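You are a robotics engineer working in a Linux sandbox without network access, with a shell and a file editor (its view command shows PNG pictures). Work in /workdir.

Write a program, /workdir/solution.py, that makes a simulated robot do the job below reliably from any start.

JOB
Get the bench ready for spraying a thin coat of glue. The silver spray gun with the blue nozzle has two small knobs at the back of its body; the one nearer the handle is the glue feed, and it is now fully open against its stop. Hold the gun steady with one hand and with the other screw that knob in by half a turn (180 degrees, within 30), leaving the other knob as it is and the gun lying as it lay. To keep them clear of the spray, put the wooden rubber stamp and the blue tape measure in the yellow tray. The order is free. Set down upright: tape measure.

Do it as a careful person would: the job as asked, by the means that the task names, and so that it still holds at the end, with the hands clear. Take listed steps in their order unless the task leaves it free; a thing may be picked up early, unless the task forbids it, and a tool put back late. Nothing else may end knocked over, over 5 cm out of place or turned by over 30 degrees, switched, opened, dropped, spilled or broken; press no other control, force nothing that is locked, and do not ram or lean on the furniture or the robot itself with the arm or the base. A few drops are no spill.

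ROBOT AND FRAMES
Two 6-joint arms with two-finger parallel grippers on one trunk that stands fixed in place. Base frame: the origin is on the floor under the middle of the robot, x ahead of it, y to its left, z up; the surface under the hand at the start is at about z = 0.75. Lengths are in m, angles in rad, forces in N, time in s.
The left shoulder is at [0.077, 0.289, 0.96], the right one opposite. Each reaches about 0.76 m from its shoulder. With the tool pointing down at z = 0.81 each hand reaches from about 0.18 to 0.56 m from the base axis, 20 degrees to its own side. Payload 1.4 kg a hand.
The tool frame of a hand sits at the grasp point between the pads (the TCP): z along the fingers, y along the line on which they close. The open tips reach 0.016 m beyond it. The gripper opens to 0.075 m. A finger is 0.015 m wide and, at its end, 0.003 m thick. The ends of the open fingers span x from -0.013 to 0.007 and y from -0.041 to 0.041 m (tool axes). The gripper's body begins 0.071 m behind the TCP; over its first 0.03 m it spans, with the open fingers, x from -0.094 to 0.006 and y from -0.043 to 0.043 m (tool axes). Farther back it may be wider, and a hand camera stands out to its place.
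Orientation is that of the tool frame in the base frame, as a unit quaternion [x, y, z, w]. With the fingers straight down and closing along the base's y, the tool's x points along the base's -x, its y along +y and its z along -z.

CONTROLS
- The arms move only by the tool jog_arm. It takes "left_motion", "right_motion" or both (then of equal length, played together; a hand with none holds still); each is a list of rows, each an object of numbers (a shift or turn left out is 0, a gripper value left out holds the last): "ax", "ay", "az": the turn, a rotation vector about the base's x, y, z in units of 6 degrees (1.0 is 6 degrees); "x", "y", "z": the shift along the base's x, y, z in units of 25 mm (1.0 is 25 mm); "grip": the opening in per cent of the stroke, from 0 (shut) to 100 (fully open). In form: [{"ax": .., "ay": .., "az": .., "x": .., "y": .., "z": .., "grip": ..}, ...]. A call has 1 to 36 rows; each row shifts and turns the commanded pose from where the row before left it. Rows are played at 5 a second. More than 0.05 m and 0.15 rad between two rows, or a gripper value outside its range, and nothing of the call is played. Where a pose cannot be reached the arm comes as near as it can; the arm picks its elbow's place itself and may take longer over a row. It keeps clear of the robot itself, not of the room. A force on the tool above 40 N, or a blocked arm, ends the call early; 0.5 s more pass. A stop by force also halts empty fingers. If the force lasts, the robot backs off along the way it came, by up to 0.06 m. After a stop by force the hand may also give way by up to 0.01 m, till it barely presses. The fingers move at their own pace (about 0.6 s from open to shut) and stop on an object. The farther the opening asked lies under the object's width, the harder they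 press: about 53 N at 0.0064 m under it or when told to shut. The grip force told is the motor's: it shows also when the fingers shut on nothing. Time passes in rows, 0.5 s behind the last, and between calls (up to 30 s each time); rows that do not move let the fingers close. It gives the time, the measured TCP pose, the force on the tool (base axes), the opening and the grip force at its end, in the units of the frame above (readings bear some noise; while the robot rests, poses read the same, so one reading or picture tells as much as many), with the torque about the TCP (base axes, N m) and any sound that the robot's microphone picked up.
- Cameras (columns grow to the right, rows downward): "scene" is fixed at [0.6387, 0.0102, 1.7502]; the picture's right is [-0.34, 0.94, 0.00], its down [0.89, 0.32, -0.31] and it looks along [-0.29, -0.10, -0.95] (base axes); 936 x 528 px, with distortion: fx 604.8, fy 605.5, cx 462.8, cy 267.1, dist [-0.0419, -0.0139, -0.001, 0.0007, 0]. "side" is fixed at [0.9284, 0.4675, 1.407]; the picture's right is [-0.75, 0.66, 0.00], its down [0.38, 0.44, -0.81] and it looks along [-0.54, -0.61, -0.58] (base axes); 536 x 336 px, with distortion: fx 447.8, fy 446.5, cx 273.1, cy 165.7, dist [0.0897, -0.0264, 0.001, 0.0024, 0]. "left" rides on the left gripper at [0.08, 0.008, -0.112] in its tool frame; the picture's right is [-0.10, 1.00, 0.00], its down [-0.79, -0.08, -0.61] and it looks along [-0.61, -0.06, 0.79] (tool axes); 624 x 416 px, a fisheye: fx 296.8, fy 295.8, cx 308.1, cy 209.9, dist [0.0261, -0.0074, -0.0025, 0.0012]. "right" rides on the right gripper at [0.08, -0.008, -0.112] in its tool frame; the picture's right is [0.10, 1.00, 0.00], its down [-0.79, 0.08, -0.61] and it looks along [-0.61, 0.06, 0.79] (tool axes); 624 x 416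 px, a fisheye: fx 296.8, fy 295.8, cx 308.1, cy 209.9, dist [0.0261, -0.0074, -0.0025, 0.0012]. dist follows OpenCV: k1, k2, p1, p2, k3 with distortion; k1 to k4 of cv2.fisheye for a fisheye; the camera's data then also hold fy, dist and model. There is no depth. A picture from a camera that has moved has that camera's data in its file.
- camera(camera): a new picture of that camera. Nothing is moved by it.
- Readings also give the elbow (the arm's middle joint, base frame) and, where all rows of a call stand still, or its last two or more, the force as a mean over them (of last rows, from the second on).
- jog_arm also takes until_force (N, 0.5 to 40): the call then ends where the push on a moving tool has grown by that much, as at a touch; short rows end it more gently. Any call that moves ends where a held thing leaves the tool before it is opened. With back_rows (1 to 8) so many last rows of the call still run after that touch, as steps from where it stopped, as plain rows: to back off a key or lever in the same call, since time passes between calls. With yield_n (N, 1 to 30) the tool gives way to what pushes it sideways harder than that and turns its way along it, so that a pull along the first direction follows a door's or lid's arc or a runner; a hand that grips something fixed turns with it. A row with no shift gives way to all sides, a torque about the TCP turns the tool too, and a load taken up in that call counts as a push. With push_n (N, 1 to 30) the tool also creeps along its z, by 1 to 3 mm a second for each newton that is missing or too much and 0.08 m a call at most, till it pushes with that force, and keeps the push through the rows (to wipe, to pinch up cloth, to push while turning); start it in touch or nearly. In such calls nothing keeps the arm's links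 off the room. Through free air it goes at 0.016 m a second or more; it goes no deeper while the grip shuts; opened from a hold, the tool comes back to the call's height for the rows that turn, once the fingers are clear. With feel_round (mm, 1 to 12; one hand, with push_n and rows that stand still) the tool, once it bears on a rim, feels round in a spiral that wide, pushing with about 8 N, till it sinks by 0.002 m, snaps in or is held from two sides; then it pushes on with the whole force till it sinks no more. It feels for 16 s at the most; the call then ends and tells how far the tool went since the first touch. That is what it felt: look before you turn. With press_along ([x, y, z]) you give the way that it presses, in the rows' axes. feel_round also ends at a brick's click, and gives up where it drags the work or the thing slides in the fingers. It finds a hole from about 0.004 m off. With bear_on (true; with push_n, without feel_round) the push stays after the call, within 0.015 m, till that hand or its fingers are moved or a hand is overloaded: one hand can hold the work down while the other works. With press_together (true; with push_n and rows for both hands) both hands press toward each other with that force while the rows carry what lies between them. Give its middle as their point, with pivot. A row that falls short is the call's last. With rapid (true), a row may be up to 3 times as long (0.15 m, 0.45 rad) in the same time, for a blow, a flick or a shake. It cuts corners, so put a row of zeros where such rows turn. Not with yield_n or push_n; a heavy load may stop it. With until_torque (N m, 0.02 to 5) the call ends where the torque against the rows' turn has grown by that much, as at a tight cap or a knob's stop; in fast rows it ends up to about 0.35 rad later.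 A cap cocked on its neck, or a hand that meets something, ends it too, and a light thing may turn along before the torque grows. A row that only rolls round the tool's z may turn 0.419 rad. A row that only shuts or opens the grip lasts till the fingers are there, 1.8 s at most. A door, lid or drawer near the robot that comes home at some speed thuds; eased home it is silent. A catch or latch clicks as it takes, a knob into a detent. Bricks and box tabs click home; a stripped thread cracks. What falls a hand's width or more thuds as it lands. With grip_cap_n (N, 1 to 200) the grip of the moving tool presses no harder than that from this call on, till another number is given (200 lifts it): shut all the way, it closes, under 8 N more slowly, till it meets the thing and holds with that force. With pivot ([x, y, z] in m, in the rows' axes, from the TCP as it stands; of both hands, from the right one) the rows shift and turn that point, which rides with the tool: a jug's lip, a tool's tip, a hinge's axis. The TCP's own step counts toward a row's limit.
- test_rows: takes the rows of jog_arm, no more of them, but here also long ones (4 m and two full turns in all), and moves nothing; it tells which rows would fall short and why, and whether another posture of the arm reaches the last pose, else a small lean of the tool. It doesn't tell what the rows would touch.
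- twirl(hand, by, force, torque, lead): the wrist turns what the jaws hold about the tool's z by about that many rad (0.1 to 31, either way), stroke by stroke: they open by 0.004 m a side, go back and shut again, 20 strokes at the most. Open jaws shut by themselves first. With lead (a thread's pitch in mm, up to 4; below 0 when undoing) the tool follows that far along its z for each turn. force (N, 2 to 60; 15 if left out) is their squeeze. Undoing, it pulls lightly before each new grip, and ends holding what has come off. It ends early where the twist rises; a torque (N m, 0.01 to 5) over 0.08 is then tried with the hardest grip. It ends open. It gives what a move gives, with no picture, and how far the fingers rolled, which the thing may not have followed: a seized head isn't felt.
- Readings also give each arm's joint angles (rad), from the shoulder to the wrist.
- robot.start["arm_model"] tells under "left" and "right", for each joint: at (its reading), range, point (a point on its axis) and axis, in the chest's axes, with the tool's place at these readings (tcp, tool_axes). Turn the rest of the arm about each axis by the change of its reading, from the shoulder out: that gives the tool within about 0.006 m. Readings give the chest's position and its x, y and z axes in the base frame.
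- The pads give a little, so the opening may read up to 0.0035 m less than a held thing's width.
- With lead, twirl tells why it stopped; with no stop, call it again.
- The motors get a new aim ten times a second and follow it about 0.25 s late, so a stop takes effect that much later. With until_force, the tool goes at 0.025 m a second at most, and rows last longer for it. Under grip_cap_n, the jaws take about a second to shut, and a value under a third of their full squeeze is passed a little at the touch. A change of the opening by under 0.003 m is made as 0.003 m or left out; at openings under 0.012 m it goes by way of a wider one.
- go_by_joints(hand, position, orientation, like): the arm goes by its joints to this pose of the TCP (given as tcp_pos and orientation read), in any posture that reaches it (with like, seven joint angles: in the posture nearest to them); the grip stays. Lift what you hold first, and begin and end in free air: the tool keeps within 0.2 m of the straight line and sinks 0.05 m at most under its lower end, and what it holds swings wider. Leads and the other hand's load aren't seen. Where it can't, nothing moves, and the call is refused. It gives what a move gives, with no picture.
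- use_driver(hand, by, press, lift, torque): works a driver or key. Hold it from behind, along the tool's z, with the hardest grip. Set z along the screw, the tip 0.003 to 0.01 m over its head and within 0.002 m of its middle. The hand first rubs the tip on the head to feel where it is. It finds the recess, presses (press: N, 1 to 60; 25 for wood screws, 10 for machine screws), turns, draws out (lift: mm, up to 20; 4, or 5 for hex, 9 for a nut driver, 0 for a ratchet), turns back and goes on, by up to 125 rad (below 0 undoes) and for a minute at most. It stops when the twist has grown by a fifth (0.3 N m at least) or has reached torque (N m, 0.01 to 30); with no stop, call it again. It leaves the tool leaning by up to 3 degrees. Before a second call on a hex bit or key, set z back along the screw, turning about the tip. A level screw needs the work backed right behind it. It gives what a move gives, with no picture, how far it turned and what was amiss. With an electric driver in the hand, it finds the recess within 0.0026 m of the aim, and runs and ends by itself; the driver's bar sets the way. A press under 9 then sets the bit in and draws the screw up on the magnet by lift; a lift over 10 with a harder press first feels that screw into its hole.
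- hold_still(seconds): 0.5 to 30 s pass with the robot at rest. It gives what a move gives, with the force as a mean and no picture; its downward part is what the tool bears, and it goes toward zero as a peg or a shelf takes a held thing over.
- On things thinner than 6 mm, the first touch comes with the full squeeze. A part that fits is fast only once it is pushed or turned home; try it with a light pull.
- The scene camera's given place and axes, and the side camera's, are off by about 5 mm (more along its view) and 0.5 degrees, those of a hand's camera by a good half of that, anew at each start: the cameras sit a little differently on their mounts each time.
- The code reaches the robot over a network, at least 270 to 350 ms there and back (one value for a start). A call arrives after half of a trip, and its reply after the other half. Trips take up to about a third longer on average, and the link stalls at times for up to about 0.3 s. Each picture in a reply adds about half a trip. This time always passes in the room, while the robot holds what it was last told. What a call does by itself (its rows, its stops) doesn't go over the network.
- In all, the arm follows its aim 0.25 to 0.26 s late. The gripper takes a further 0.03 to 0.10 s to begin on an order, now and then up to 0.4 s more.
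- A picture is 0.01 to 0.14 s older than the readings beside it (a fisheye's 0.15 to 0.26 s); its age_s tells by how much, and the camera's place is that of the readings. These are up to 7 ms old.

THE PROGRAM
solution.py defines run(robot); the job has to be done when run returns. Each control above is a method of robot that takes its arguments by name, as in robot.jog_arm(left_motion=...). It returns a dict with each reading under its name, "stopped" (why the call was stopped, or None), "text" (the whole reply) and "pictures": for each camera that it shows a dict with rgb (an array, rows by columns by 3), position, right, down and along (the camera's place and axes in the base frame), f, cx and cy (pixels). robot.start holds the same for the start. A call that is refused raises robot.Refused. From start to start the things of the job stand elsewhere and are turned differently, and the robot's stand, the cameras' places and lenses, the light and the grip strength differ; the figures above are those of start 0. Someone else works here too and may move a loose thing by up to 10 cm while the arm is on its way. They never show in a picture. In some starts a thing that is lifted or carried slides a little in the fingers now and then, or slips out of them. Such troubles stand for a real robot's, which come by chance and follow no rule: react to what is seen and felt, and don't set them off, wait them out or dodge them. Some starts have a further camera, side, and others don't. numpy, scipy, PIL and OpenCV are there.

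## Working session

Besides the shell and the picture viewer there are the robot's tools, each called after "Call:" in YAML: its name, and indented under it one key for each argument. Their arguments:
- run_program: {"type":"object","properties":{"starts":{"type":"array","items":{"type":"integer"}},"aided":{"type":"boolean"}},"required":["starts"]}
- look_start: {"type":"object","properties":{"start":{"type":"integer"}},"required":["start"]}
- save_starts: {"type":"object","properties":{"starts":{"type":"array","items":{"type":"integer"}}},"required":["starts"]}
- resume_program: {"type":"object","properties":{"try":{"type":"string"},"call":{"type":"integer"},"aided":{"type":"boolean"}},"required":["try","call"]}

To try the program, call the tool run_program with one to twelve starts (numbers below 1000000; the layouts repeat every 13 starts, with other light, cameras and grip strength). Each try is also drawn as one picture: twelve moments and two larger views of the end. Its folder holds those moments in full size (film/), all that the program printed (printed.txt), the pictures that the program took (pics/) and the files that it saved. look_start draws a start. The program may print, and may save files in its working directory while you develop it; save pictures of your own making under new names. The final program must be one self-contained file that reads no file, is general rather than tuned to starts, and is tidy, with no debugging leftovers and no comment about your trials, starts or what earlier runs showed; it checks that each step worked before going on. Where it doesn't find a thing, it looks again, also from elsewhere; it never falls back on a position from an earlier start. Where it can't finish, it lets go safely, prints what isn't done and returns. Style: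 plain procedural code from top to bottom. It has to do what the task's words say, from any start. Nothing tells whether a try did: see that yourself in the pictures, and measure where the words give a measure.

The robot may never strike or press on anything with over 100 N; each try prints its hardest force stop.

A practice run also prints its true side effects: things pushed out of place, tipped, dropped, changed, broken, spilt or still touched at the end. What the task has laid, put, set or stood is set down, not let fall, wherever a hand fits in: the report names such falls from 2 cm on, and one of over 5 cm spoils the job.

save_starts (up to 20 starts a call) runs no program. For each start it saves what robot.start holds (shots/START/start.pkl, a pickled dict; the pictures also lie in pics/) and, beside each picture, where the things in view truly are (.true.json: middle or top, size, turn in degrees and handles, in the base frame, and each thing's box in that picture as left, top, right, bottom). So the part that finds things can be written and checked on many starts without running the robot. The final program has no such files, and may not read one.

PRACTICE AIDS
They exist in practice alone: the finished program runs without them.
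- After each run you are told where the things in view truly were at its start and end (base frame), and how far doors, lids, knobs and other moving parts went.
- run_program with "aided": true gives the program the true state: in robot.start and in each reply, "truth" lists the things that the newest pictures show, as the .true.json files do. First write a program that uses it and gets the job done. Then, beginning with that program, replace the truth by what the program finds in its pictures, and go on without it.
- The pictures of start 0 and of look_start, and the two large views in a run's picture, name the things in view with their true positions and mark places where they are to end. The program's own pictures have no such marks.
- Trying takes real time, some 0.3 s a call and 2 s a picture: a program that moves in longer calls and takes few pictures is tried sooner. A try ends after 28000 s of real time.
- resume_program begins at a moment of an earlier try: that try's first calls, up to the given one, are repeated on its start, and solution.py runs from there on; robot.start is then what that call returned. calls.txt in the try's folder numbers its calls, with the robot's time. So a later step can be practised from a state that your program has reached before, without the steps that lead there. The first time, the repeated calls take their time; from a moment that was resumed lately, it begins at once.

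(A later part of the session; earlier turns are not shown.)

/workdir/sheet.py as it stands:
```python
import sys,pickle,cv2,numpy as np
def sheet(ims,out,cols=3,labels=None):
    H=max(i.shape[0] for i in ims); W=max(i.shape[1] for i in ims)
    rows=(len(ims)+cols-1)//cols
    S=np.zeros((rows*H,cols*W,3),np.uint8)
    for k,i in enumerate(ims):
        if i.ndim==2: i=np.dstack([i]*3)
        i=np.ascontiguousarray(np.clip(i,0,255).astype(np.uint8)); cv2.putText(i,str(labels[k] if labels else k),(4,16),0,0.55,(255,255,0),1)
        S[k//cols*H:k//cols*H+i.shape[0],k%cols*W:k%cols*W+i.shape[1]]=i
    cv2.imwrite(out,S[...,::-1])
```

```bash
cd /workdir; cat runs/021_start307/out.txt; echo ------; cat runs/021_start303/out.txt; wc -l src/*
```

```text
SURVEY t9 pics 3 {'spray': '541 -100 22', 'tray': '300 -4 89', 'tape ': '435 45 156', 'stamp': '309 -189 158'}
PLAN t9 tape measure left lean 12 spot [ 40.0   0.0] 45
  pic 3 tape measure sup 0.88 sh 1.00 off [ -5.6 -10.8   6.4] [  0.0   1.1   1.8] z 6
  pic 4 tape measure sup 0.85 sh 1.00 off [ -1.3   0.5  -0.5] [  0.5   1.6   0.8] z 6
  pic 5 tape measure sup 0.83 sh 1.00 off [ -0.7   0.8   1.4] [  0.2   0.4   0.7] z 7
  grip left 31.6 mm 58 N 
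  pic 6 tray LOST 0.55
  pic 7 tray LOST 0.55
     in hand [ 13.2   3.8  24.2] [ -3.4   2.3  -5.1]
  set down: ended [ -2.6   0.0  33.3]
Looking again: the left hand's camera does not see the tray where it was.
SURVEY t63 pics 9 {'spray': '541 -100 21', 'tray': '224 -14 117', 'tape ': '427 47 155', 'stamp': '308 -189 152'}
PLAN t63 tape measure left lean 12 spot [-40.0   0.0] 0
  pic 9 tape measure sup 0.87 sh 1.00 off [ -5.7 -10.9   6.4] [ -0.3   0.7   2.9] z 6
  pic 10 tape measure sup 0.86 sh 1.00 off [ -1.1   0.7   0.2] [  0.8   1.2   1.5] z 6
  pic 11 tape measure sup 0.85 sh 1.00 off [ -0.7   0.3   0.4] [  0.3   0.2  -0.0] z 7
  grip left 31.6 mm 58 N 
   t87 l 9 ask [ 99.0 -99.0  99.0 -99.0 -58.2 -99.0] short [162.1 -69.9  94.6 -36.3 -19.7 -101.0] mm [-61.7 -20.7   3.8] F [  0.9  -1.1   1.1] stopped in row 6 (left hand): the held thing left the tool; the commanded pose is now the measured one 
Looking again: the tape measure is not in the fingers.
SURVEY t95 pics 13 {'spray': '541 -101 22', 'tray': '224 -14 117', 'tape ': '367 20 141', 'stamp': '308 -189 151'}
PLAN t95 tape measure left lean 0 spot [-40.0   0.0] 0
  pic 13 tape measure sup 0.90 sh 1.00 off [ -5.1 -10.4   5.3] [  0.3   0.3   1.9] z 5
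  pic 14 tape measure sup 0.85 sh 1.00 off [ -1.3   0.6   1.6] [  1.0   0.8   0.9] z 7
  pic 15 tape measure sup 0.89 sh 1.00 off [ -1.3   0.7   1.3] [  1.1   0.3   0.7] z 8
  grip left 31.6 mm 58 N 
  pic 16 tray sup 0.76 sh 0.46 off [ -5.2 -13.2   4.9] [ -1.0  -0.3   1.4] z 5
     in hand [ -0.2   0.8   0.2] [ -0.6   1.5  -1.1]
  pic 17 tray sup 0.77 sh 0.40 off [  1.4  -4.0   1.5] [ -0.1  -0.0   0.2] z 6
     in hand [ -0.2   0.2   0.1] [ -0.1   1.2  -0.3]
  set down: ended [ -1.3   2.9   4.2]
  search 18 scene tape measure ['0.72 250 -55']
  search 19 left tape measure ['0.55 186 160']
  search 20 left tape measure ['0.80 244 -72']
SURVEY t165 pics 21 {'spray': '541 -100 21', 'tray': '224 -14 117', 'tape ': '244 -72 113', 'stamp': '308 -189 155'}
PLAN t165 stamp right lean 0 spot [ 40.0   0.0] 75
  pic 21 stamp sup 0.90 sh 1.00 off [ -3.4 -18.8  -6.0] [ -3.5   1.9  -1.4] z -6
  pic 22 stamp sup 0.72 sh 1.00 off [ -0.3   3.7  -2.7] [ -3.1   2.9   0.9] z -9
  pic 23 stamp sup 0.70 sh 1.00 off [  2.0   2.3   2.5] [ -2.5   0.7  -1.0] z -6
  grip right 29.2 mm 58 N 
  pic 24 tray sup 0.57 sh 0.54 off [ 10.3 -12.5  -3.4] [ -1.1  -1.1   2.8] z -4
     in hand [ -0.6  -0.1   1.3] [ -1.8  -1.2  -0.9]
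  pic 25 tray sup 0.63 sh 0.56 off [ -1.6   1.4   1.8] [  0.1   0.3   0.4] z -2
     in hand [ -0.7  -2.9   3.3] [  1.0   0.2  -4.8]
  set down: ended [  3.7  -2.2   4.1]
  search 26 scene tray ['0.71 224 -14']
  search 26 scene tape measure ['0.72 249 -54']
SURVEY t214 pics 27 {'spray': '541 -100 21', 'tray': '224 -14 117', 'tape ': '249 -54 111', 'stamp': '208 22 9'}
  pic 27 l sup 0.78 (8) moved [  0.9 -12.9   8.0] corner [ 42.1  97.3 117.4] roll -47.3 w 74.8 
  pic 28 l sup 0.78 (8) moved [ -1.2   0.8   1.4] corner [ 36.8  86.9  34.3] roll -49.8 w 74.8 
  pic 29 l sup 0.75 (2) moved [ -1.8   0.5   1.2] corner [ 45.1  63.6  15.7] roll -50.2 w 19.6 
  pic 30 l sup 0.66 (2) moved [ -0.7  -0.2   0.2] corner [ 48.1  52.9   5.7] roll -50.2 w 19.6 
  pic 31 l sup 0.68 (2) moved [ -1.3   0.6   0.2] corner [ 51.5  42.0  -1.2] roll -50.4 w 19.6 
  grip left 8.4 mm 39 N 
  pic 32 r sup 0.73 (8) moved [ -3.0 -10.7 -13.2] corner [-41.2   7.3 115.9] roll 1.8 w 75.2 
  pic 33 r sup 0.65 (8) moved [  0.4   3.8  -1.1] corner [-45.5  -3.9  48.1] roll 1.3 w 75.2 
  pic 34 r sup 0.50 (2) moved [ -0.2   6.3  -1.7] corner [-30.9 -12.8  14.7] roll 27.5 w 75.2 
  pic 35 r sup 0.45 (2) moved [ -0.6   1.3  -0.0] corner [-29.7  -7.7  11.4] roll 27.9 w 75.2 
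  pic 36 r sup 0.64 (2) moved [  3.1  -7.9   4.4] corner [-28.8   9.8   8.5] roll -7.5 w 75.2 
  pic 37 r sup 0.64 (2) moved [ -0.7  -0.6  -0.0] corner [-29.5   2.6  10.9] roll -7.9 w 75.2 
  pic 38 r sup 0.63 (2) moved [  0.6   1.4  -0.3] corner [-28.2  -0.6  -4.4] roll -7.9 w 75.2 
  pic 39 r sup 0.58 (2) moved [ -0.1   0.4   0.3] corner [-16.5  -1.3  -4.2] roll -8.1 w 75.2 
  grip right 16.4 mm 17 N 
STROKE asked 36.0 turned 35.5 sum 35.5 bend [ -2.4   8.5  -4.4   3.3  13.2  -1.9]
  pic 40 r sup 0.62 (2) moved [  0.6  -0.3  -1.4] corner [-26.7  -0.1  -1.7] roll -7.7 w 74.8 
  pic 41 r sup 0.59 (2) moved [ -0.8   0.4   1.0] corner [-17.3  -1.5  -5.8] roll -7.8 w 74.8 
  grip right 16.8 mm 18 N 
STROKE asked 36.0 turned 35.4 sum 71.0 bend [ -2.4   8.5  -4.4   3.3  13.2  -1.9]
  pic 42 r sup 0.60 (2) moved [  1.3  -1.0  -1.1] corner [-27.7   1.2  -2.9] roll -7.8 w 75.2 
  pic 43 r sup 0.61 (2) moved [ -0.8   0.7   0.3] corner [-17.8  -1.3  -4.9] roll -7.9 w 75.2 
  grip right 16.8 mm 18 N 
STROKE asked 36.0 turned 35.2 sum 106.1 bend [ -2.4   8.5  -4.4   3.3  13.2  -1.9]
  pic 44 r sup 0.57 (2) moved [ -0.1  -0.4  -0.4] corner [-26.0  -1.0  -3.1] roll -8.3 w 74.8 
  pic 45 r sup 0.56 (2) moved [  0.9  -0.1   0.3] corner [-18.0  -0.7  -4.1] roll -8.1 w 74.8 
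  grip right 16.8 mm 17 N 
STROKE asked 36.0 turned 35.2 sum 141.4 bend [ -2.4   8.5  -4.4   3.3  13.2  -1.9]
  pic 46 r sup 0.60 (2) moved [ -0.5   0.1  -2.2] corner [-27.2  -0.4  -1.8] roll -7.4 w 75.2 
  pic 47 r sup 0.63 (2) moved [  1.1   0.3  -0.6] corner [-19.5  -0.7  -3.6] roll -7.5 w 75.2 
  pic 48 r sup 0.62 (2) moved [ -0.2  -0.7   0.2] corner [-15.6  -0.3  -3.0] roll -7.8 w 75.2 
  grip right 16.4 mm 16 N 
STROKE asked 36.0 turned 35.1 sum 176.5 bend [ -2.4   8.5  -4.4   3.3  13.2  -1.9]
  search 49 scene tray ['0.72 225 -14']
  search 49 scene tape measure ['0.75 250 -54']
SURVEY t436 pics 50 {'spray': '543 -102 22', 'tray': '225 -14 117', 'tape ': '250 -54 113', 'stamp': '209 22 7'}
------
SURVEY t8 pics 3 {'spray': '589 -49 20', 'tray': '337 103 157', 'tape ': '504 208 118', 'stamp': '389 -215 158'}
PLAN t8 tape measure left lean 12 spot [-40.0   0.0] 0
  pic 3 tape measure sup 0.85 sh 1.00 off [ -2.1  -4.5  -6.6] [  1.1   0.7   0.3] z -7
  pic 4 tape measure sup 0.86 sh 1.00 off [  2.3  -2.6   0.7] [  2.3   1.5   0.4] z -6
  pic 5 tape measure sup 0.96 sh 0.83 off [  2.9  -2.1   0.5] [  0.4   0.7   0.0] z -5
  grip left 31.9 mm 58 N 
   t36 l 8 ask [ 99.0 -99.0  99.0 -99.0  99.0  99.0] short [ 47.6 -42.9  65.0 -28.2  26.9 143.5] mm [-19.1 -11.2  -0.0] F [ -0.6   0.6   0.6] stopped in row 7 (left hand): the held thing left the tool; the commanded pose is now the measured one 
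Looking again: the tape measure is not in the fingers.
SURVEY t43 pics 7 {'spray': '589 -49 20', 'tray': '327 93 150', 'tape ': '444 159 127', 'stamp': '389 -214 157'}
PLAN t43 tape measure left lean 0 spot [-40.0   0.0] 0
  pic 7 tape measure sup 0.91 sh 1.00 off [ -1.8   0.1  -0.9] [  1.1   0.8  -0.5] z -1
  pic 8 tape measure sup 0.83 sh 1.00 off [  2.4  -2.8  -1.7] [  1.4   0.2   0.3] z -3
  pic 9 tape measure sup 0.93 sh 0.83 off [  2.7  -2.2   0.6] [  2.0   0.6   0.6] z -2
  grip left 31.6 mm 58 N 
   t69 l 6 ask [  0.0 -96.6 -99.0  99.0  -0.0   0.0] short [  0.3   0.7 -11.6   8.8   1.9   2.9] mm [  1.2  -0.4   2.5] F [  0.0   0.5   0.4] stopped in row 6 (left hand): the held thing left the tool; the commanded pose is now the measured one 
Looking again: the tape measure is not in the fingers.
SURVEY t76 pics 11 {'spray': '589 -49 20', 'tray': '327 94 150', 'tape ': '442 162 126', 'stamp': '389 -215 158'}
PLAN t76 tape measure left lean 0 spot [-40.0   0.0] 0
  pic 11 tape measure sup 0.89 sh 1.00 off [ -1.5   0.9  -1.7] [  1.4   0.9   0.7] z -2
  pic 12 tape measure sup 0.88 sh 1.00 off [  1.9  -2.2  -0.2] [  1.7   0.6   0.3] z -2
  pic 13 tape measure sup 0.94 sh 0.82 off [  3.7  -2.7   0.1] [  1.8   0.2   0.7] z -2
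  grip left 31.6 mm 58 N 
  pic 14 tray sup 1.00 sh 0.44 off [  5.9   5.0  -5.6] [  1.8   1.8  -1.3] z -5
     in hand [ -3.3  -0.2   3.2] [ -0.3   1.2   1.2]
  pic 15 tray sup 1.00 sh 0.41 off [ -1.0  -2.2   2.1] [  0.0   0.1  -0.2] z -3
     in hand [ -3.1   0.2   2.7] [ -0.4   0.9   0.7]
  set down: ended [  0.4   1.0   5.5]
SURVEY t133 pics 17 {'spray': '589 -49 21', 'tray': '326 93 150', 'tape ': '364 80 145', 'stamp': '389 -215 159'}
PLAN t133 stamp right lean 24 spot [ 50.0   0.0] 90
  pic 17 stamp sup 0.82 sh 1.00 off [ -0.1   6.4   4.3] [ -0.7  -1.8  -2.0] z 4
  pic 18 stamp sup 0.83 sh 1.00 off [  1.4  -0.3  -2.0] [ -1.0  -2.2   2.0] z 2
  pic 19 stamp sup 0.71 sh 1.00 off [  0.7  -1.0  -1.1] [ -1.0  -0.2  -1.7] z 1
  grip right 29.3 mm 58 N 
  pic 20 tray sup 1.00 sh 0.48 off [ -5.5   3.6   2.1] [  0.3   1.6  -0.3] z 2
     in hand [ -2.1   0.7   2.6] [ -1.0   0.5  -1.1]
  pic 21 tray sup 0.59 sh 0.60 off [  1.1  -2.3   1.5] [  0.4  -1.7  -0.9] z 4
     in hand [ -0.5   0.7   1.8] [  0.6   3.8   1.8]
  set down: ended [  1.1   2.2   3.3]
SURVEY t187 pics 23 {'spray': '589 -49 21', 'tray': '326 93 150', 'tape ': '364 80 144', 'stamp': '281 126 61'}
  pic 23 l sup 0.79 (8) moved [  9.2 -11.6 -16.1] corner [ 33.6 106.0 136.4] roll -50.4 w 74.8 
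  pic 24 l sup 0.74 (8) moved [  1.9  -3.3   3.2] corner [ 35.4  91.4  29.9] roll -50.2 w 74.8 
  pic 25 l sup 0.71 (2) moved [ -0.4  -0.5   2.0] corner [ 42.4  64.7  14.6] roll -50.0 w 20.6 
  pic 26 l sup 0.66 (2) moved [ -0.3  -0.0   1.0] corner [ 45.9  52.2   2.4] roll -50.0 w 20.6 
  pic 27 l sup 0.66 (2) moved [  0.5   0.5   0.1] corner [ 45.6  51.3   5.6] roll -50.2 w 20.6 
  pic 28 l sup 0.67 (2) moved [ -1.0  -1.1   0.4] corner [ 52.5  44.0   2.0] roll -50.4 w 20.6 
  pic 29 l sup 0.65 (2) moved [  0.1   0.7   0.5] corner [ 50.5  41.2  -0.4] roll -50.4 w 20.6 
  grip left 8.1 mm 35 N 
  pic 30 r sup 0.68 (8) moved [ -7.0  -4.0  -1.7] corner [-31.9  -1.6 107.6] roll 0.1 w 75.1 
  pic 31 r sup 0.66 (8) moved [  3.4   0.1  -3.4] corner [-46.1   0.0  50.0] roll 1.5 w 75.1 
  pic 32 r sup 0.47 (2) moved [  1.4  -1.7   2.2] corner [-30.2  -3.8   8.8] roll 28.1 w 75.1 
  pic 33 r sup 0.61 (2) moved [ -1.8   2.0  -3.0] corner [-29.4  -0.9  15.0] roll -8.0 w 75.1 
  pic 34 r sup 0.56 (2) moved [  0.3   1.0  -0.3] corner [-28.3  -1.7  -2.5] roll -7.9 w 75.1 
  pic 35 r sup 0.52 (2) moved [  0.1  -0.3   0.4] corner [-18.1  -1.4  -5.6] roll -7.9 w 75.1 
  grip right 16.5 mm 18 N 
STROKE asked 36.0 turned 35.4 sum 35.4 bend [  1.8  -2.0   3.0  -2.1  10.2   1.1]
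  pic 36 r sup 0.55 (2) moved [  0.2  -0.9  -0.2] corner [-26.3  -0.4  -3.5] roll -7.9 w 74.5 
  pic 37 r sup 0.53 (2) moved [  0.3  -0.2  -0.4] corner [-18.7   0.2  -2.5] roll -8.0 w 74.5 
  grip right 16.5 mm 17 N 
STROKE asked 36.0 turned 34.9 sum 70.3 bend [  1.8  -2.0   3.0  -2.1  10.2   1.1]
  pic 38 r sup 0.55 (2) moved [ -0.6   0.9  -0.2] corner [-26.7  -1.9  -2.2] roll -7.8 w 74.8 
  pic 39 r sup 0.50 (2) moved [ -0.3   1.5   0.6] corner [-17.8  -3.5  -4.0] roll -8.2 w 74.8 
  pic 40 r sup 0.51 (2) moved [  0.4   0.1  -0.5] corner [-16.0  -1.2  -1.1] roll -8.0 w 74.8 
  grip right 16.5 mm 18 N 
STROKE asked 36.0 turned 35.0 sum 105.3 bend [  1.8  -2.0   3.0  -2.1  10.2   1.1]
  pic 41 r sup 0.53 (2) moved [ -0.3  -0.6  -1.0] corner [-25.6  -0.9  -0.7] roll -7.8 w 74.8 
  pic 42 r sup 0.51 (2) moved [  0.2  -0.4   0.1] corner [-17.9  -1.1  -1.4] roll -8.1 w 74.8 
  grip right 16.5 mm 16 N 
STROKE asked 36.0 turned 34.8 sum 140.1 bend [  1.8  -2.0   3.0  -2.1  10.2   1.1]
  pic 43 r sup 0.55 (2) moved [  0.0   0.1  -0.7] corner [-27.1  -1.3  -2.2] roll -7.7 w 75.1 
  pic 44 r sup 0.55 (2) moved [  0.3   0.5   0.4] corner [-17.5  -2.1  -3.9] roll -7.9 w 75.1 
  grip right 16.5 mm 16 N 
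STROKE asked 36.0 turned 35.0 sum 175.1 bend [  1.8  -2.0   3.0  -2.1  10.2   1.1]
SURVEY t420 pics 46 {'spray': '591 -52 21', 'tray': '327 94 150', 'tape ': '364 80 146', 'stamp': '282 126 59'}
  149 src/a_geom.py
  155 src/b_shapes.py
  115 src/c_fit.py
  205 src/d_motion.py
  146 src/e_find.py
  221 src/f_stow.py
  188 src/g_knob.py
   24 src/h_run.py
 1203 total
```

```bash
cd /workdir; cat src/f_stow.py src/h_run.py
```

```text
# ---------------------------------------------------------------------- putting a thing in the tray
# Grasps are poses of the fingers in the thing's frame, spots are poses of the thing in the tray's frame.

CONTACT = np.array([-8, 0, -5]) * MM
PICK_OPENING, RELEASE_OPENING = 64 * MM, 52 * MM
PICKING_HAND, RELEASING_HAND = hand_bulk(PICK_OPENING), hand_bulk(RELEASE_OPENING)
TRAY_FLOOR = 4 * MM
HOVER = 0.11
CARRY_HEIGHTS = (0.068, 0.11)


def grasp_on(thing, yaw, pitch, roll):
    return tool(thing.hold, yaw, pitch, roll) @ pose(-CONTACT)


def in_tray(frame, tray):
    return bool(np.all(abs(place(invert(tray), frame[:3, 3])[:2]) < [0.095, 0.065]))


def obstacles(places, *but):
    return [(thing.bulk, places[thing.name]) for thing in THINGS if thing.name in places and thing not in but]


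def squeeze(room, wanted=22 * MM):
    """The cost of passing this near to something."""
    return max(0.0, wanted - room) / MM + (100 if room < 6 * MM else 0)


def strain(rig, hand, target):
    """The cost of a pose to the arm; infinite where the hand could not work there and just above."""
    _, spare, twist = stance(rig, hand, raised(target, CARRY_HEIGHTS[1]))
    return abs(twist) / 30 + max(0.0, 0.06 - spare) / 0.005 if spare > 0.018 and abs(twist) < 105 else np.inf


def tray_spots(thing, places):
    """Spots with their cost, the best first: clear of the walls, of other things and of the work on the gun."""
    tray, others = places[TRAY.name], obstacles(places, thing)
    if GUN.name in places:
        others += [(PICKING_HAND, places[GUN.name] @ grasp) for grasp in (hook_grasp(), knob_grasp(FIRST_ROLL, 12))]
    spots = [standing((x * MM, y * MM), yaw, TRAY_FLOOR)
             for x, y, yaw in product(range(-60, 61, 10), (-24, -12, 0, 12, 24), range(0, 180, 15))]
    spots = np.array([spot for spot in spots if gap(thing.bulk, spot, [(TRAY.bulk, np.eye(4))]) > 8 * MM])
    costs = np.array([squeeze(gap(thing.bulk, tray @ spot, others)) + abs(spot[1, 3]) / 0.02 for spot in spots])
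    if not any(is_stowed(other, places) for other in (TAPE, STAMP)):
        apart = length(spots[:, None, :2, 3] - spots[:, :2, 3])
        costs += (costs + np.maximum(0.1 - apart, 0) / 0.004).min(1)
    return [(costs[i] - costs.min(), spots[i] @ pose(rotation=turn(Z, flip))) for i in costs.argsort() for flip in (0, 180)
            if costs[i] < 100]


def choose_spot(rig, hand, thing, grasp, spots, places, limit=100):
    best = None
    for cost, spot in spots:
        if cost >= limit:
            break
        target = places[TRAY.name] @ spot @ grasp
        cost += strain(rig, hand, target)
        if cost < limit:
            cost += squeeze(gap(RELEASING_HAND, target, obstacles(places, thing)), 18 * MM)
        if cost < limit and solve(rig, hand, raised(target, CARRY_HEIGHTS[1])) is not None:
            limit, best = cost, spot
    return limit, best


def plan(rig, thing, places):
    """Chooses the hand and the grasp with which the thing is best taken and set in the tray."""
    frame, spots, picks = places[thing.name], tray_spots(thing, places), []
    for hand, yaw, pitch, roll in product(HANDS, thing.yaws, (0, 12, 24, 36), thing.rolls):
        grasp = grasp_on(thing, yaw, pitch, roll)
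        cost = strain(rig, hand, frame @ grasp) + pitch / 6 + abs(roll) / 2
        if cost < np.inf and solve(rig, hand, raised(frame @ grasp, HOVER)) is not None:
            cost += squeeze(gap(PICKING_HAND, frame @ grasp, obstacles(places, thing)))
            picks.append((cost, hand, grasp, grasp_on(thing, yaw, pitch, 0)))
    least, best = 200, None
    for cost, hand, grasp, hold in sorted(picks, key=lambda pick: pick[0]):
        more, spot = choose_spot(rig, hand, thing, hold, spots, places, min(100, least - cost))
        if spot is not None:
            least, best = cost + more, SimpleNamespace(hand=hand, grasp=grasp, hold=hold, spot=spot)
    if best is None:
        raise Unfinished(f"neither hand can take the {thing.name} to the tray")
    return best


def aim(rig, hand, fingers):
    """The tool pose that puts the fingers there."""
    return fingers @ invert(rig.arms[hand].fingers)


def sight_thing(rig, hand, thing, guess, load=()):
    """The thing as the hand's camera places it. It has to be about where it was thought to be."""
    leeway = 0.055 + 0.02 * misses(rig, thing, guess)
    for _ in range(2):
        cam = look(rig, hand)
        fingers = fingers_pose(rig, hand, cam)
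        blockers = gripper_solids(fingers, opening(rig, hand)) + [faces(place(fingers, body), 6 * MM) for body in load]
        frame = sight(cam, thing, guess, blockers)
        if frame is not None:
            step = difference(frame, guess)
            if length(step[:2]) < leeway and length(step[3:]) < 8 * leeway:
                return frame
    rig.missed[thing.name].append(guess[:2, 3])
    raise Unfinished(f"the {hand} hand's camera does not see the {thing.name} where it was")


def level(frame):
    return pose(frame[:3, 3], turn(Z, heading(frame)))


def over(rig, hand, target):
    """The target, at the height at which the hand is now."""
    return raised(target, tcp(rig, hand)[2, 3] - target[2, 3])


def lower(rig, hand, target, grip=None):
    """Lines up over the target and goes straight down to it."""
    settle(rig, hand, over(rig, hand, target), 3 * MM)
    if not move(rig, hand, target, grip, speed=0.06):
        raise Unfinished(f"the {hand} hand was stopped on its way down")


def holds(rig, hand, thing):
    return abs(opening(rig, hand) - thing.width) < 6 * MM and rig.reading[hand + "_grip_force"] > 10


def check_held(rig, hand, thing):
    if not holds(rig, hand, thing):
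        raise Unfinished(f"the {thing.name} is not in the fingers")


def pick_up(rig, thing, frame, job):
    """Steers the fingers round the thing by sight and grips it."""
    hand = job.hand
    swing(rig, hand, raised(aim(rig, hand, frame @ job.grasp), HOVER), free=True)
    frame = level(sight_thing(rig, hand, thing, frame))
    move(rig, hand, raised(aim(rig, hand, frame @ job.grasp), 0.058), PICK_OPENING)
    frame = level(sight_thing(rig, hand, thing, frame))
    lower(rig, hand, aim(rig, hand, frame @ job.grasp))
    target = aim(rig, hand, level(sight_thing(rig, hand, thing, frame)) @ job.grasp)
    if length(difference(target, tcp(rig, hand))[:3]) > 0.015:
        raise Unfinished(f"the {thing.name} is not between the fingers")
    settle(rig, hand, target, 1.5 * MM)
    set_grip(rig, hand, 0, 60)
    check_held(rig, hand, thing)


def carry(rig, thing, places, job, start, target):
    """Takes the held thing to above the target, as low as the things on the way allow."""
    hand, others = job.hand, obstacles(places, thing, TRAY)
    for height in CARRY_HEIGHTS:
        ends = [raised(frame, job.floor + height - frame[2, 3]) for frame in (start, target)]
        way = [arc(rig, hand, *ends)(share) for share in np.linspace(0, 1, 16)]
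        if min(min(gap(RELEASING_HAND, frame, others), gap(thing.bulk, frame @ invert(job.hold), others))
               for frame in way) > 18 * MM:
            break
    move(rig, hand, ends[0], speed=0.08)
    check_held(rig, hand, thing)
    swing(rig, hand, ends[1], speed=0.15)
    check_held(rig, hand, thing)


def set_down(rig, hand, target):
    """Lowers the load until the arm feels it stand, then opens the fingers."""
    for depth in (2, 9, 16, 23):
        goal = raised(target, -depth * MM)
        if not move(rig, hand, goal, speed=0.03) or tcp(rig, hand)[2, 3] - goal[2, 3] > 3.5 * MM:
            break
    move(rig, hand, tcp(rig, hand))
    set_grip(rig, hand, RELEASE_OPENING)


def put_in_tray(rig, thing, places, job):
    hand, tray = job.hand, places[TRAY.name]
    load = [place(invert(job.hold), body) for body in thing.shape.bodies]
    carry(rig, thing, places, job, tcp(rig, hand), aim(rig, hand, tray @ job.spot @ job.hold))
    tray = sight_thing(rig, hand, TRAY, tray, load)
    lower(rig, hand, raised(aim(rig, hand, tray @ job.spot @ job.hold), 0.018))
    tray = sight_thing(rig, hand, TRAY, tray, load)
    target = aim(rig, hand, tray @ job.spot @ job.hold)
    settle(rig, hand, raised(target, 0.014), 3 * MM)
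    check_held(rig, hand, thing)
    set_down(rig, hand, target)


def fetch(rig, thing, places):
    """One try at taking the thing to the tray. If that fails with the thing in hand, it is put back."""
    job = plan(rig, thing, places)
    hand = job.hand
    try:
        pick_up(rig, thing, places[thing.name], job)
        home = tcp(rig, hand)
        job.floor = home[2, 3]
        try:
            put_in_tray(rig, thing, places, job)
        finally:
            if holds(rig, hand, thing):
                carry(rig, thing, places, job, tcp(rig, hand), home)
                lower(rig, hand, raised(home, 0.014))
                set_down(rig, hand, home)
    finally:
        move(rig, hand, raised(tcp(rig, hand), max(0, BENCH + 0.14 - tcp(rig, hand)[2, 3])), speed=0.08)
        park(rig, hand)


def is_stowed(thing, places):
    return thing.name in places and TRAY.name in places and in_tray(places[thing.name], places[TRAY.name])


def stow(rig, thing, places):
    """Gives where the things are once this one is in the tray, or after six goes at it."""
    for _ in range(6):
        if is_stowed(thing, places):
            break
        try:
            if thing.name in places and TRAY.name in places:
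                fetch(rig, thing, places)
        except Unfinished as trouble:
            print(f"Looking again: {trouble}.")
        places = survey(rig)
    return places


# ---------------------------------------------------------------------- the job

def run(robot):
    rig, places = make_rig(robot), {}
    try:
        for hand in HANDS:
            park(rig, hand)
            if not calibrate(rig, hand, look(rig, hand)) and not calibrate(rig, hand, robot.start["pictures"][hand]):
                print(f"The {hand} hand's camera does not show the fingers clearly; going by its given place.")
        places = survey(rig)
        for thing in (TAPE, STAMP):
            places = stow(rig, thing, places)
        places = set_glue_feed(rig, places)
        for thing in (TAPE, STAMP):
            places = stow(rig, thing, places)
    except (Unfinished, robot.Refused) as trouble:
        print(f"Stopping: {trouble}.")
    for thing in (TAPE, STAMP):
        if not is_stowed(thing, places):
            print(f"Not done: the {thing.name} is not seen in the tray.")
    if not feed_is_set(rig):
        print(f"Not done: the glue feed is screwed in by only {rig.turned:.0f} degrees.")
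```

View /workdir/runs/021_start307/film.png

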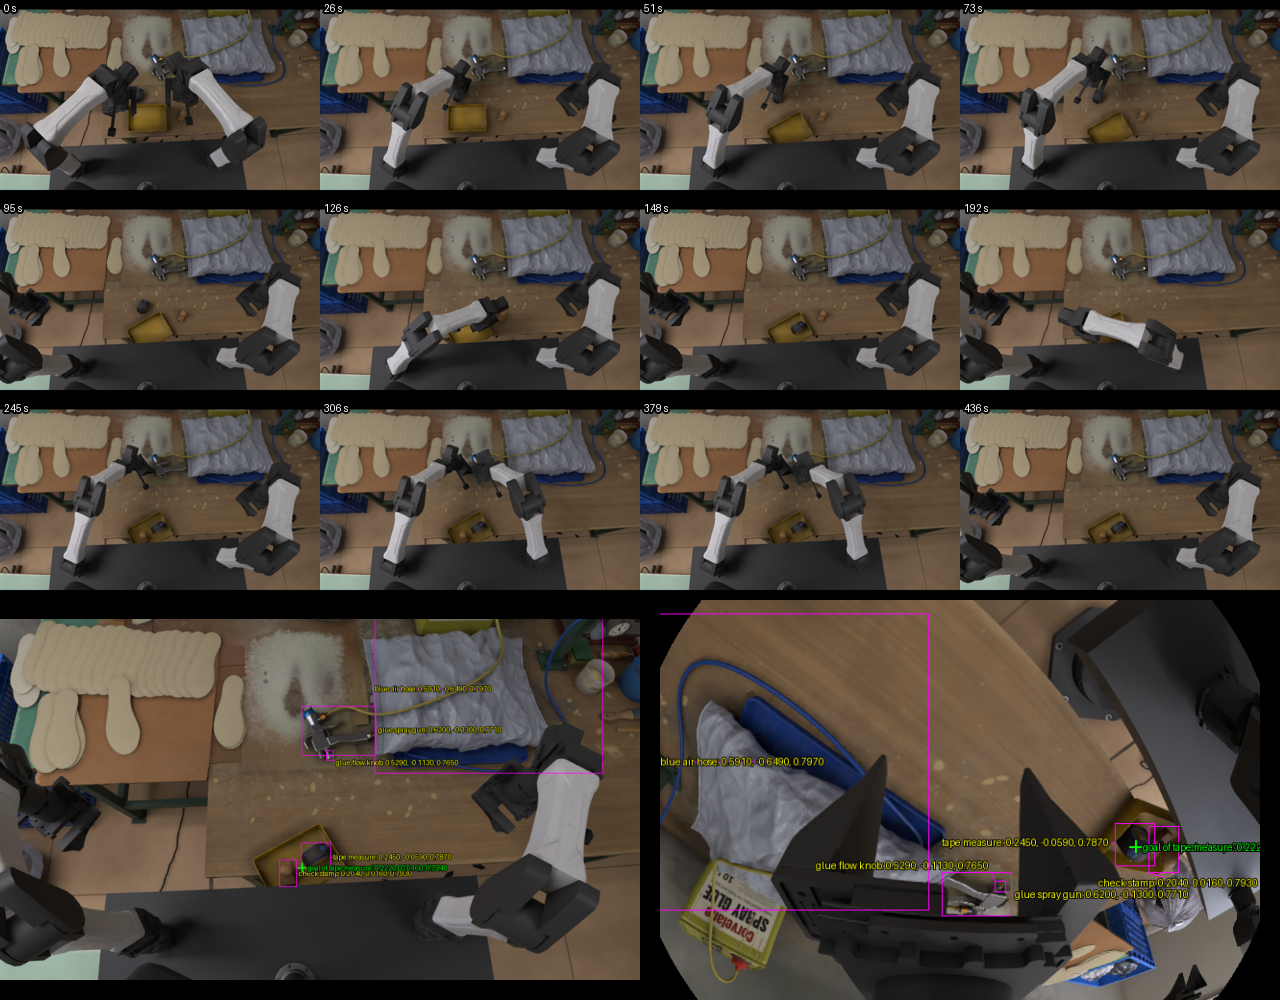

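```bash
cd /workdir; cat s2.py; cat dev.py; python3 s2.py "[('021_start307',(5,6,7,11))]" 2 "z=0.95,gain=1.3"; cat runs/021_start307/calls.txt | head -50
```

```text
import sys,pickle,show
from sheet import sheet
ims=[];lab=[]
kw=eval('dict(%s)'%(sys.argv[3] if len(sys.argv)>3 else ''))
for r,ids in eval(sys.argv[1]):
    L=pickle.load(open(f'runs/{r}/log.pkl','rb'))
    for i in ids: ims.append(show.over(L[i],**kw)); lab.append(f'{r[4:]} {i}')
sheet(ims,'v/a.png',int(sys.argv[2]),lab)


# ---- development hooks
import pickle as _pk, time as _tm
np.set_printoptions(precision=1, suppress=True, linewidth=200, formatter={'float': lambda x: '%5.1f' % x})
LOG = []; TRUE = {}
_look, _refine, _drive, _run = look, refine, drive, run
VERBOSE = False
def look(rig, camera):
    reply = rig.robot.camera(camera=camera); cam = reply['pictures'][camera]; cam['n'] = len(LOG)
    for t in reply.get('truth') or []: TRUE[t['name']] = t
    LOG.append(dict(cam=cam, name=camera, reading={k: v for k, v in rig.reading.items() if k != 'pictures'}, fits=[], truth=dict(TRUE)))
    return cam
def refine(cam, shape, frame, spread, blockers=(), *a, **k):
    r = _refine(cam, shape, frame, spread, blockers, *a, **k)
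    if 'n' in cam:
        m = outline(cam, shape, r.frame, blockers)
        LOG[cam['n']]['fits'].append(dict(frame=r.frame, support=r.support, share=r.share, pixels=m.pixels, start=frame, blockers=blockers))
    return r
def drive(rig, hand, goals, grip=None, **o):
    q0 = posture(rig, hand); ok = _drive(rig, hand, goals, grip, **o)
    odd = [k for k in rig.reading if any(w in k for w in ('reach', 'clear', 'short', 'sound', 'heard'))]
    if VERBOSE or odd or not ok:
        e = difference(forward(rig.arms[hand], goals[-1])[0], tcp(rig, hand))
        print('   t%.0f' % rig.reading['clock'], hand[0], len(goals), 'ask', np.clip((goals[-1] - q0) * 1000, -99, 99), 'short', (goals[-1] - posture(rig, hand)) * 1000, 'mm', e[:3] * 1000, 'F', np.array(rig.reading[hand + '_contact_force']), rig.reading['stopped'] or '', [(k, rig.reading[k]) for k in odd] or '')
    return ok
import builtins as _bi
_OUT = open('out.txt', 'w')
def print(*a, **k): _bi.print(*a, file=_OUT, flush=True)
def run(robot):
    try: _run(robot)
    except Unfinished as e: print('UNFINISHED', e)
    finally:
        for e in LOG: e['cam'] = {k: v for k, v in e['cam'].items() if isinstance(k, str)}
        _pk.dump(LOG, open('log.pkl', 'wb'))
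_set_grip = set_grip
def set_grip(rig, hand, width, force=200):
    w = _set_grip(rig, hand, width, force)
    if width < 0.004: print('  grip', hand, '%.1f mm %.0f N' % (w * 1000, rig.reading[hand + '_grip_force']), rig.reading['stopped'] or '')
    return w
def knobs():
    if 'glue flow knob' not in TRUE: return ''
    k = TRUE['glue flow knob']; return 'TRUE %.1f %s piv %s' % (360 - k['now'], TRUE.get('spray width knob', {}).get('now'), np.array(k['pivot']) * 1000)
if 'sight_gun' in globals():
    _sight, _stroke = sight_gun, stroke
    def sight_gun(rig, hand, gun, afar=False):
        g, f = _sight(rig, hand, gun, afar); e = LOG[-1]
        print('  pic', len(LOG) - 1, hand[0], 'sup', '%.2f (%d)' % ([x['support'] for x in e['fits'] if x['frame'] is g][0], len(e['fits'])), 'moved', difference(g, gun)[:3] * 1000, 'corner', place(f, TIP_CORNER) * 1000, 'roll %.1f' % roll_of(f), 'w %.1f' % (opening(rig, hand) * 1000), knobs())
        return g, f
    def stroke(rig, gun, bend, degrees):
        g, t = _stroke(rig, gun, bend, degrees); print('STROKE asked %.1f turned %.1f sum %.1f' % (degrees, t, rig.turned + t), 'bend', bend * 1000); return g, t

if 'plan' in globals():
    _plan, _sight2, _search, _set_down, _survey, _settle = plan, sight, search, set_down, survey, settle
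    def plan(rig, thing, places):
        job = _plan(rig, thing, places)
        print('PLAN t%.0f' % rig.reading['clock'], thing.name, job.hand, 'lean %.0f' % np.degrees(np.arccos(-job.grasp[2, 2])), 'spot', job.spot[:2, 3] * 1000, '%.0f' % heading(job.spot))
        return job
    def sight(cam, thing, guess, blockers):
        f = _sight2(cam, thing, guess, blockers); e = LOG[cam['n']]
        mine = [x for x in e['fits'] if f is not None and length(x['frame'][:3, 3] - f[:3, 3]) < 1e-9]
        e.setdefault('chosen', []).extend(mine[:1])
        print('  pic', cam['n'], thing.name, 'LOST %.2f' % max(x['support'] for x in e['fits']) if f is None else 'sup %.2f sh %.2f off %s %s z %.0f' % (mine[0]['support'], mine[0]['share'], difference(f, guess)[:3] * 1000, np.degrees(difference(f, guess)[3:]), (f[2, 3] - BENCH) * 1000))
        return f
    def survey(rig):
        p = _survey(rig); print('SURVEY t%.0f pics %d' % (rig.reading['clock'], len(LOG)), {k[:5]: '%.0f %.0f %.0f' % (v[0, 3] * 1000, v[1, 3] * 1000, heading(v)) for k, v in p.items()}); return p
    def search(cam, thing, *a, **k):
        f = _search(cam, thing, *a, **k)
        if len(a) < 3 and (cam['model'] == 'fisheye' or not f or f[0].score < thing.sure + 0.03): print('  search', cam['n'], LOG[cam['n']]['name'], thing.name, ['%.2f %.0f %.0f' % (x.score, *(x.frame[:2, 3] * 1000)) for x in f[:1]])
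        return f
    _pick_up, _sight_thing = pick_up, sight_thing
    HELD = {}
    def pick_up(rig, thing, frame, job):
        HELD.update(thing=thing, job=job); _pick_up(rig, thing, frame, job)
    def sight_thing(rig, hand, thing, guess, load=()):
        try: return _sight_thing(rig, hand, thing, guess, load)
        finally:
            if load:
                cam = LOG[-1]['cam']; F = fingers_pose(rig, hand, cam); g = F @ invert(HELD['job'].hold)
                f = _sight2(cam, HELD['thing'], g, gripper_solids(F, opening(rig, hand)))
                if f is not None:
                    e = difference(invert(F) @ f, invert(F) @ g); print('     in hand', e[:3] * 1000, np.degrees(e[3:]))
    def set_down(rig, hand, target):
        global _move
        z0 = target[2, 3]; _set_down(rig, hand, target); print('  set down: ended', difference(tcp(rig, hand), target)[:3] * 1000)
1 4.5 s jog_arm
2 4.8 s camera
3 8.9 s jog_arm
4 9.2 s camera
5 9.7 s camera
6 19.8 s jog_arm
7 20.1 s camera
8 22.6 s jog_arm
9 22.9 s camera
10 26.0 s jog_arm
11 26.3 s camera
12 28.3 s jog_arm
13 31.0 s jog_arm
14 33.8 s jog_arm
15 34.1 s camera
16 35.0 s camera
17 37.7 s jog_arm
18 40.6 s jog_arm
19 42.5 s jog_arm
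20 44.3 s jog_arm
21 46.1 s jog_arm
22 48.6 s jog_arm
23 51.4 s jog_arm
24 53.2 s jog_arm
25 54.8 s jog_arm
26 57.5 s jog_arm
27 62.7 s jog_arm
28 63.0 s camera
29 73.3 s jog_arm
30 73.6 s camera
31 76.1 s jog_arm
32 76.4 s camera
33 79.4 s jog_arm
34 79.8 s camera
35 81.9 s jog_arm
36 84.6 s jog_arm
37 86.9 s jog_arm
38 89.1 s jog_arm
39 94.8 s jog_arm
40 95.1 s camera
41 104.9 s jog_arm
42 105.2 s camera
43 107.8 s jog_arm
44 108.1 s camera
45 111.1 s jog_arm
46 111.4 s camera
47 113.6 s jog_arm
48 115.6 s jog_arm
49 117.5 s jog_arm
50 120.3 s jog_arm
```

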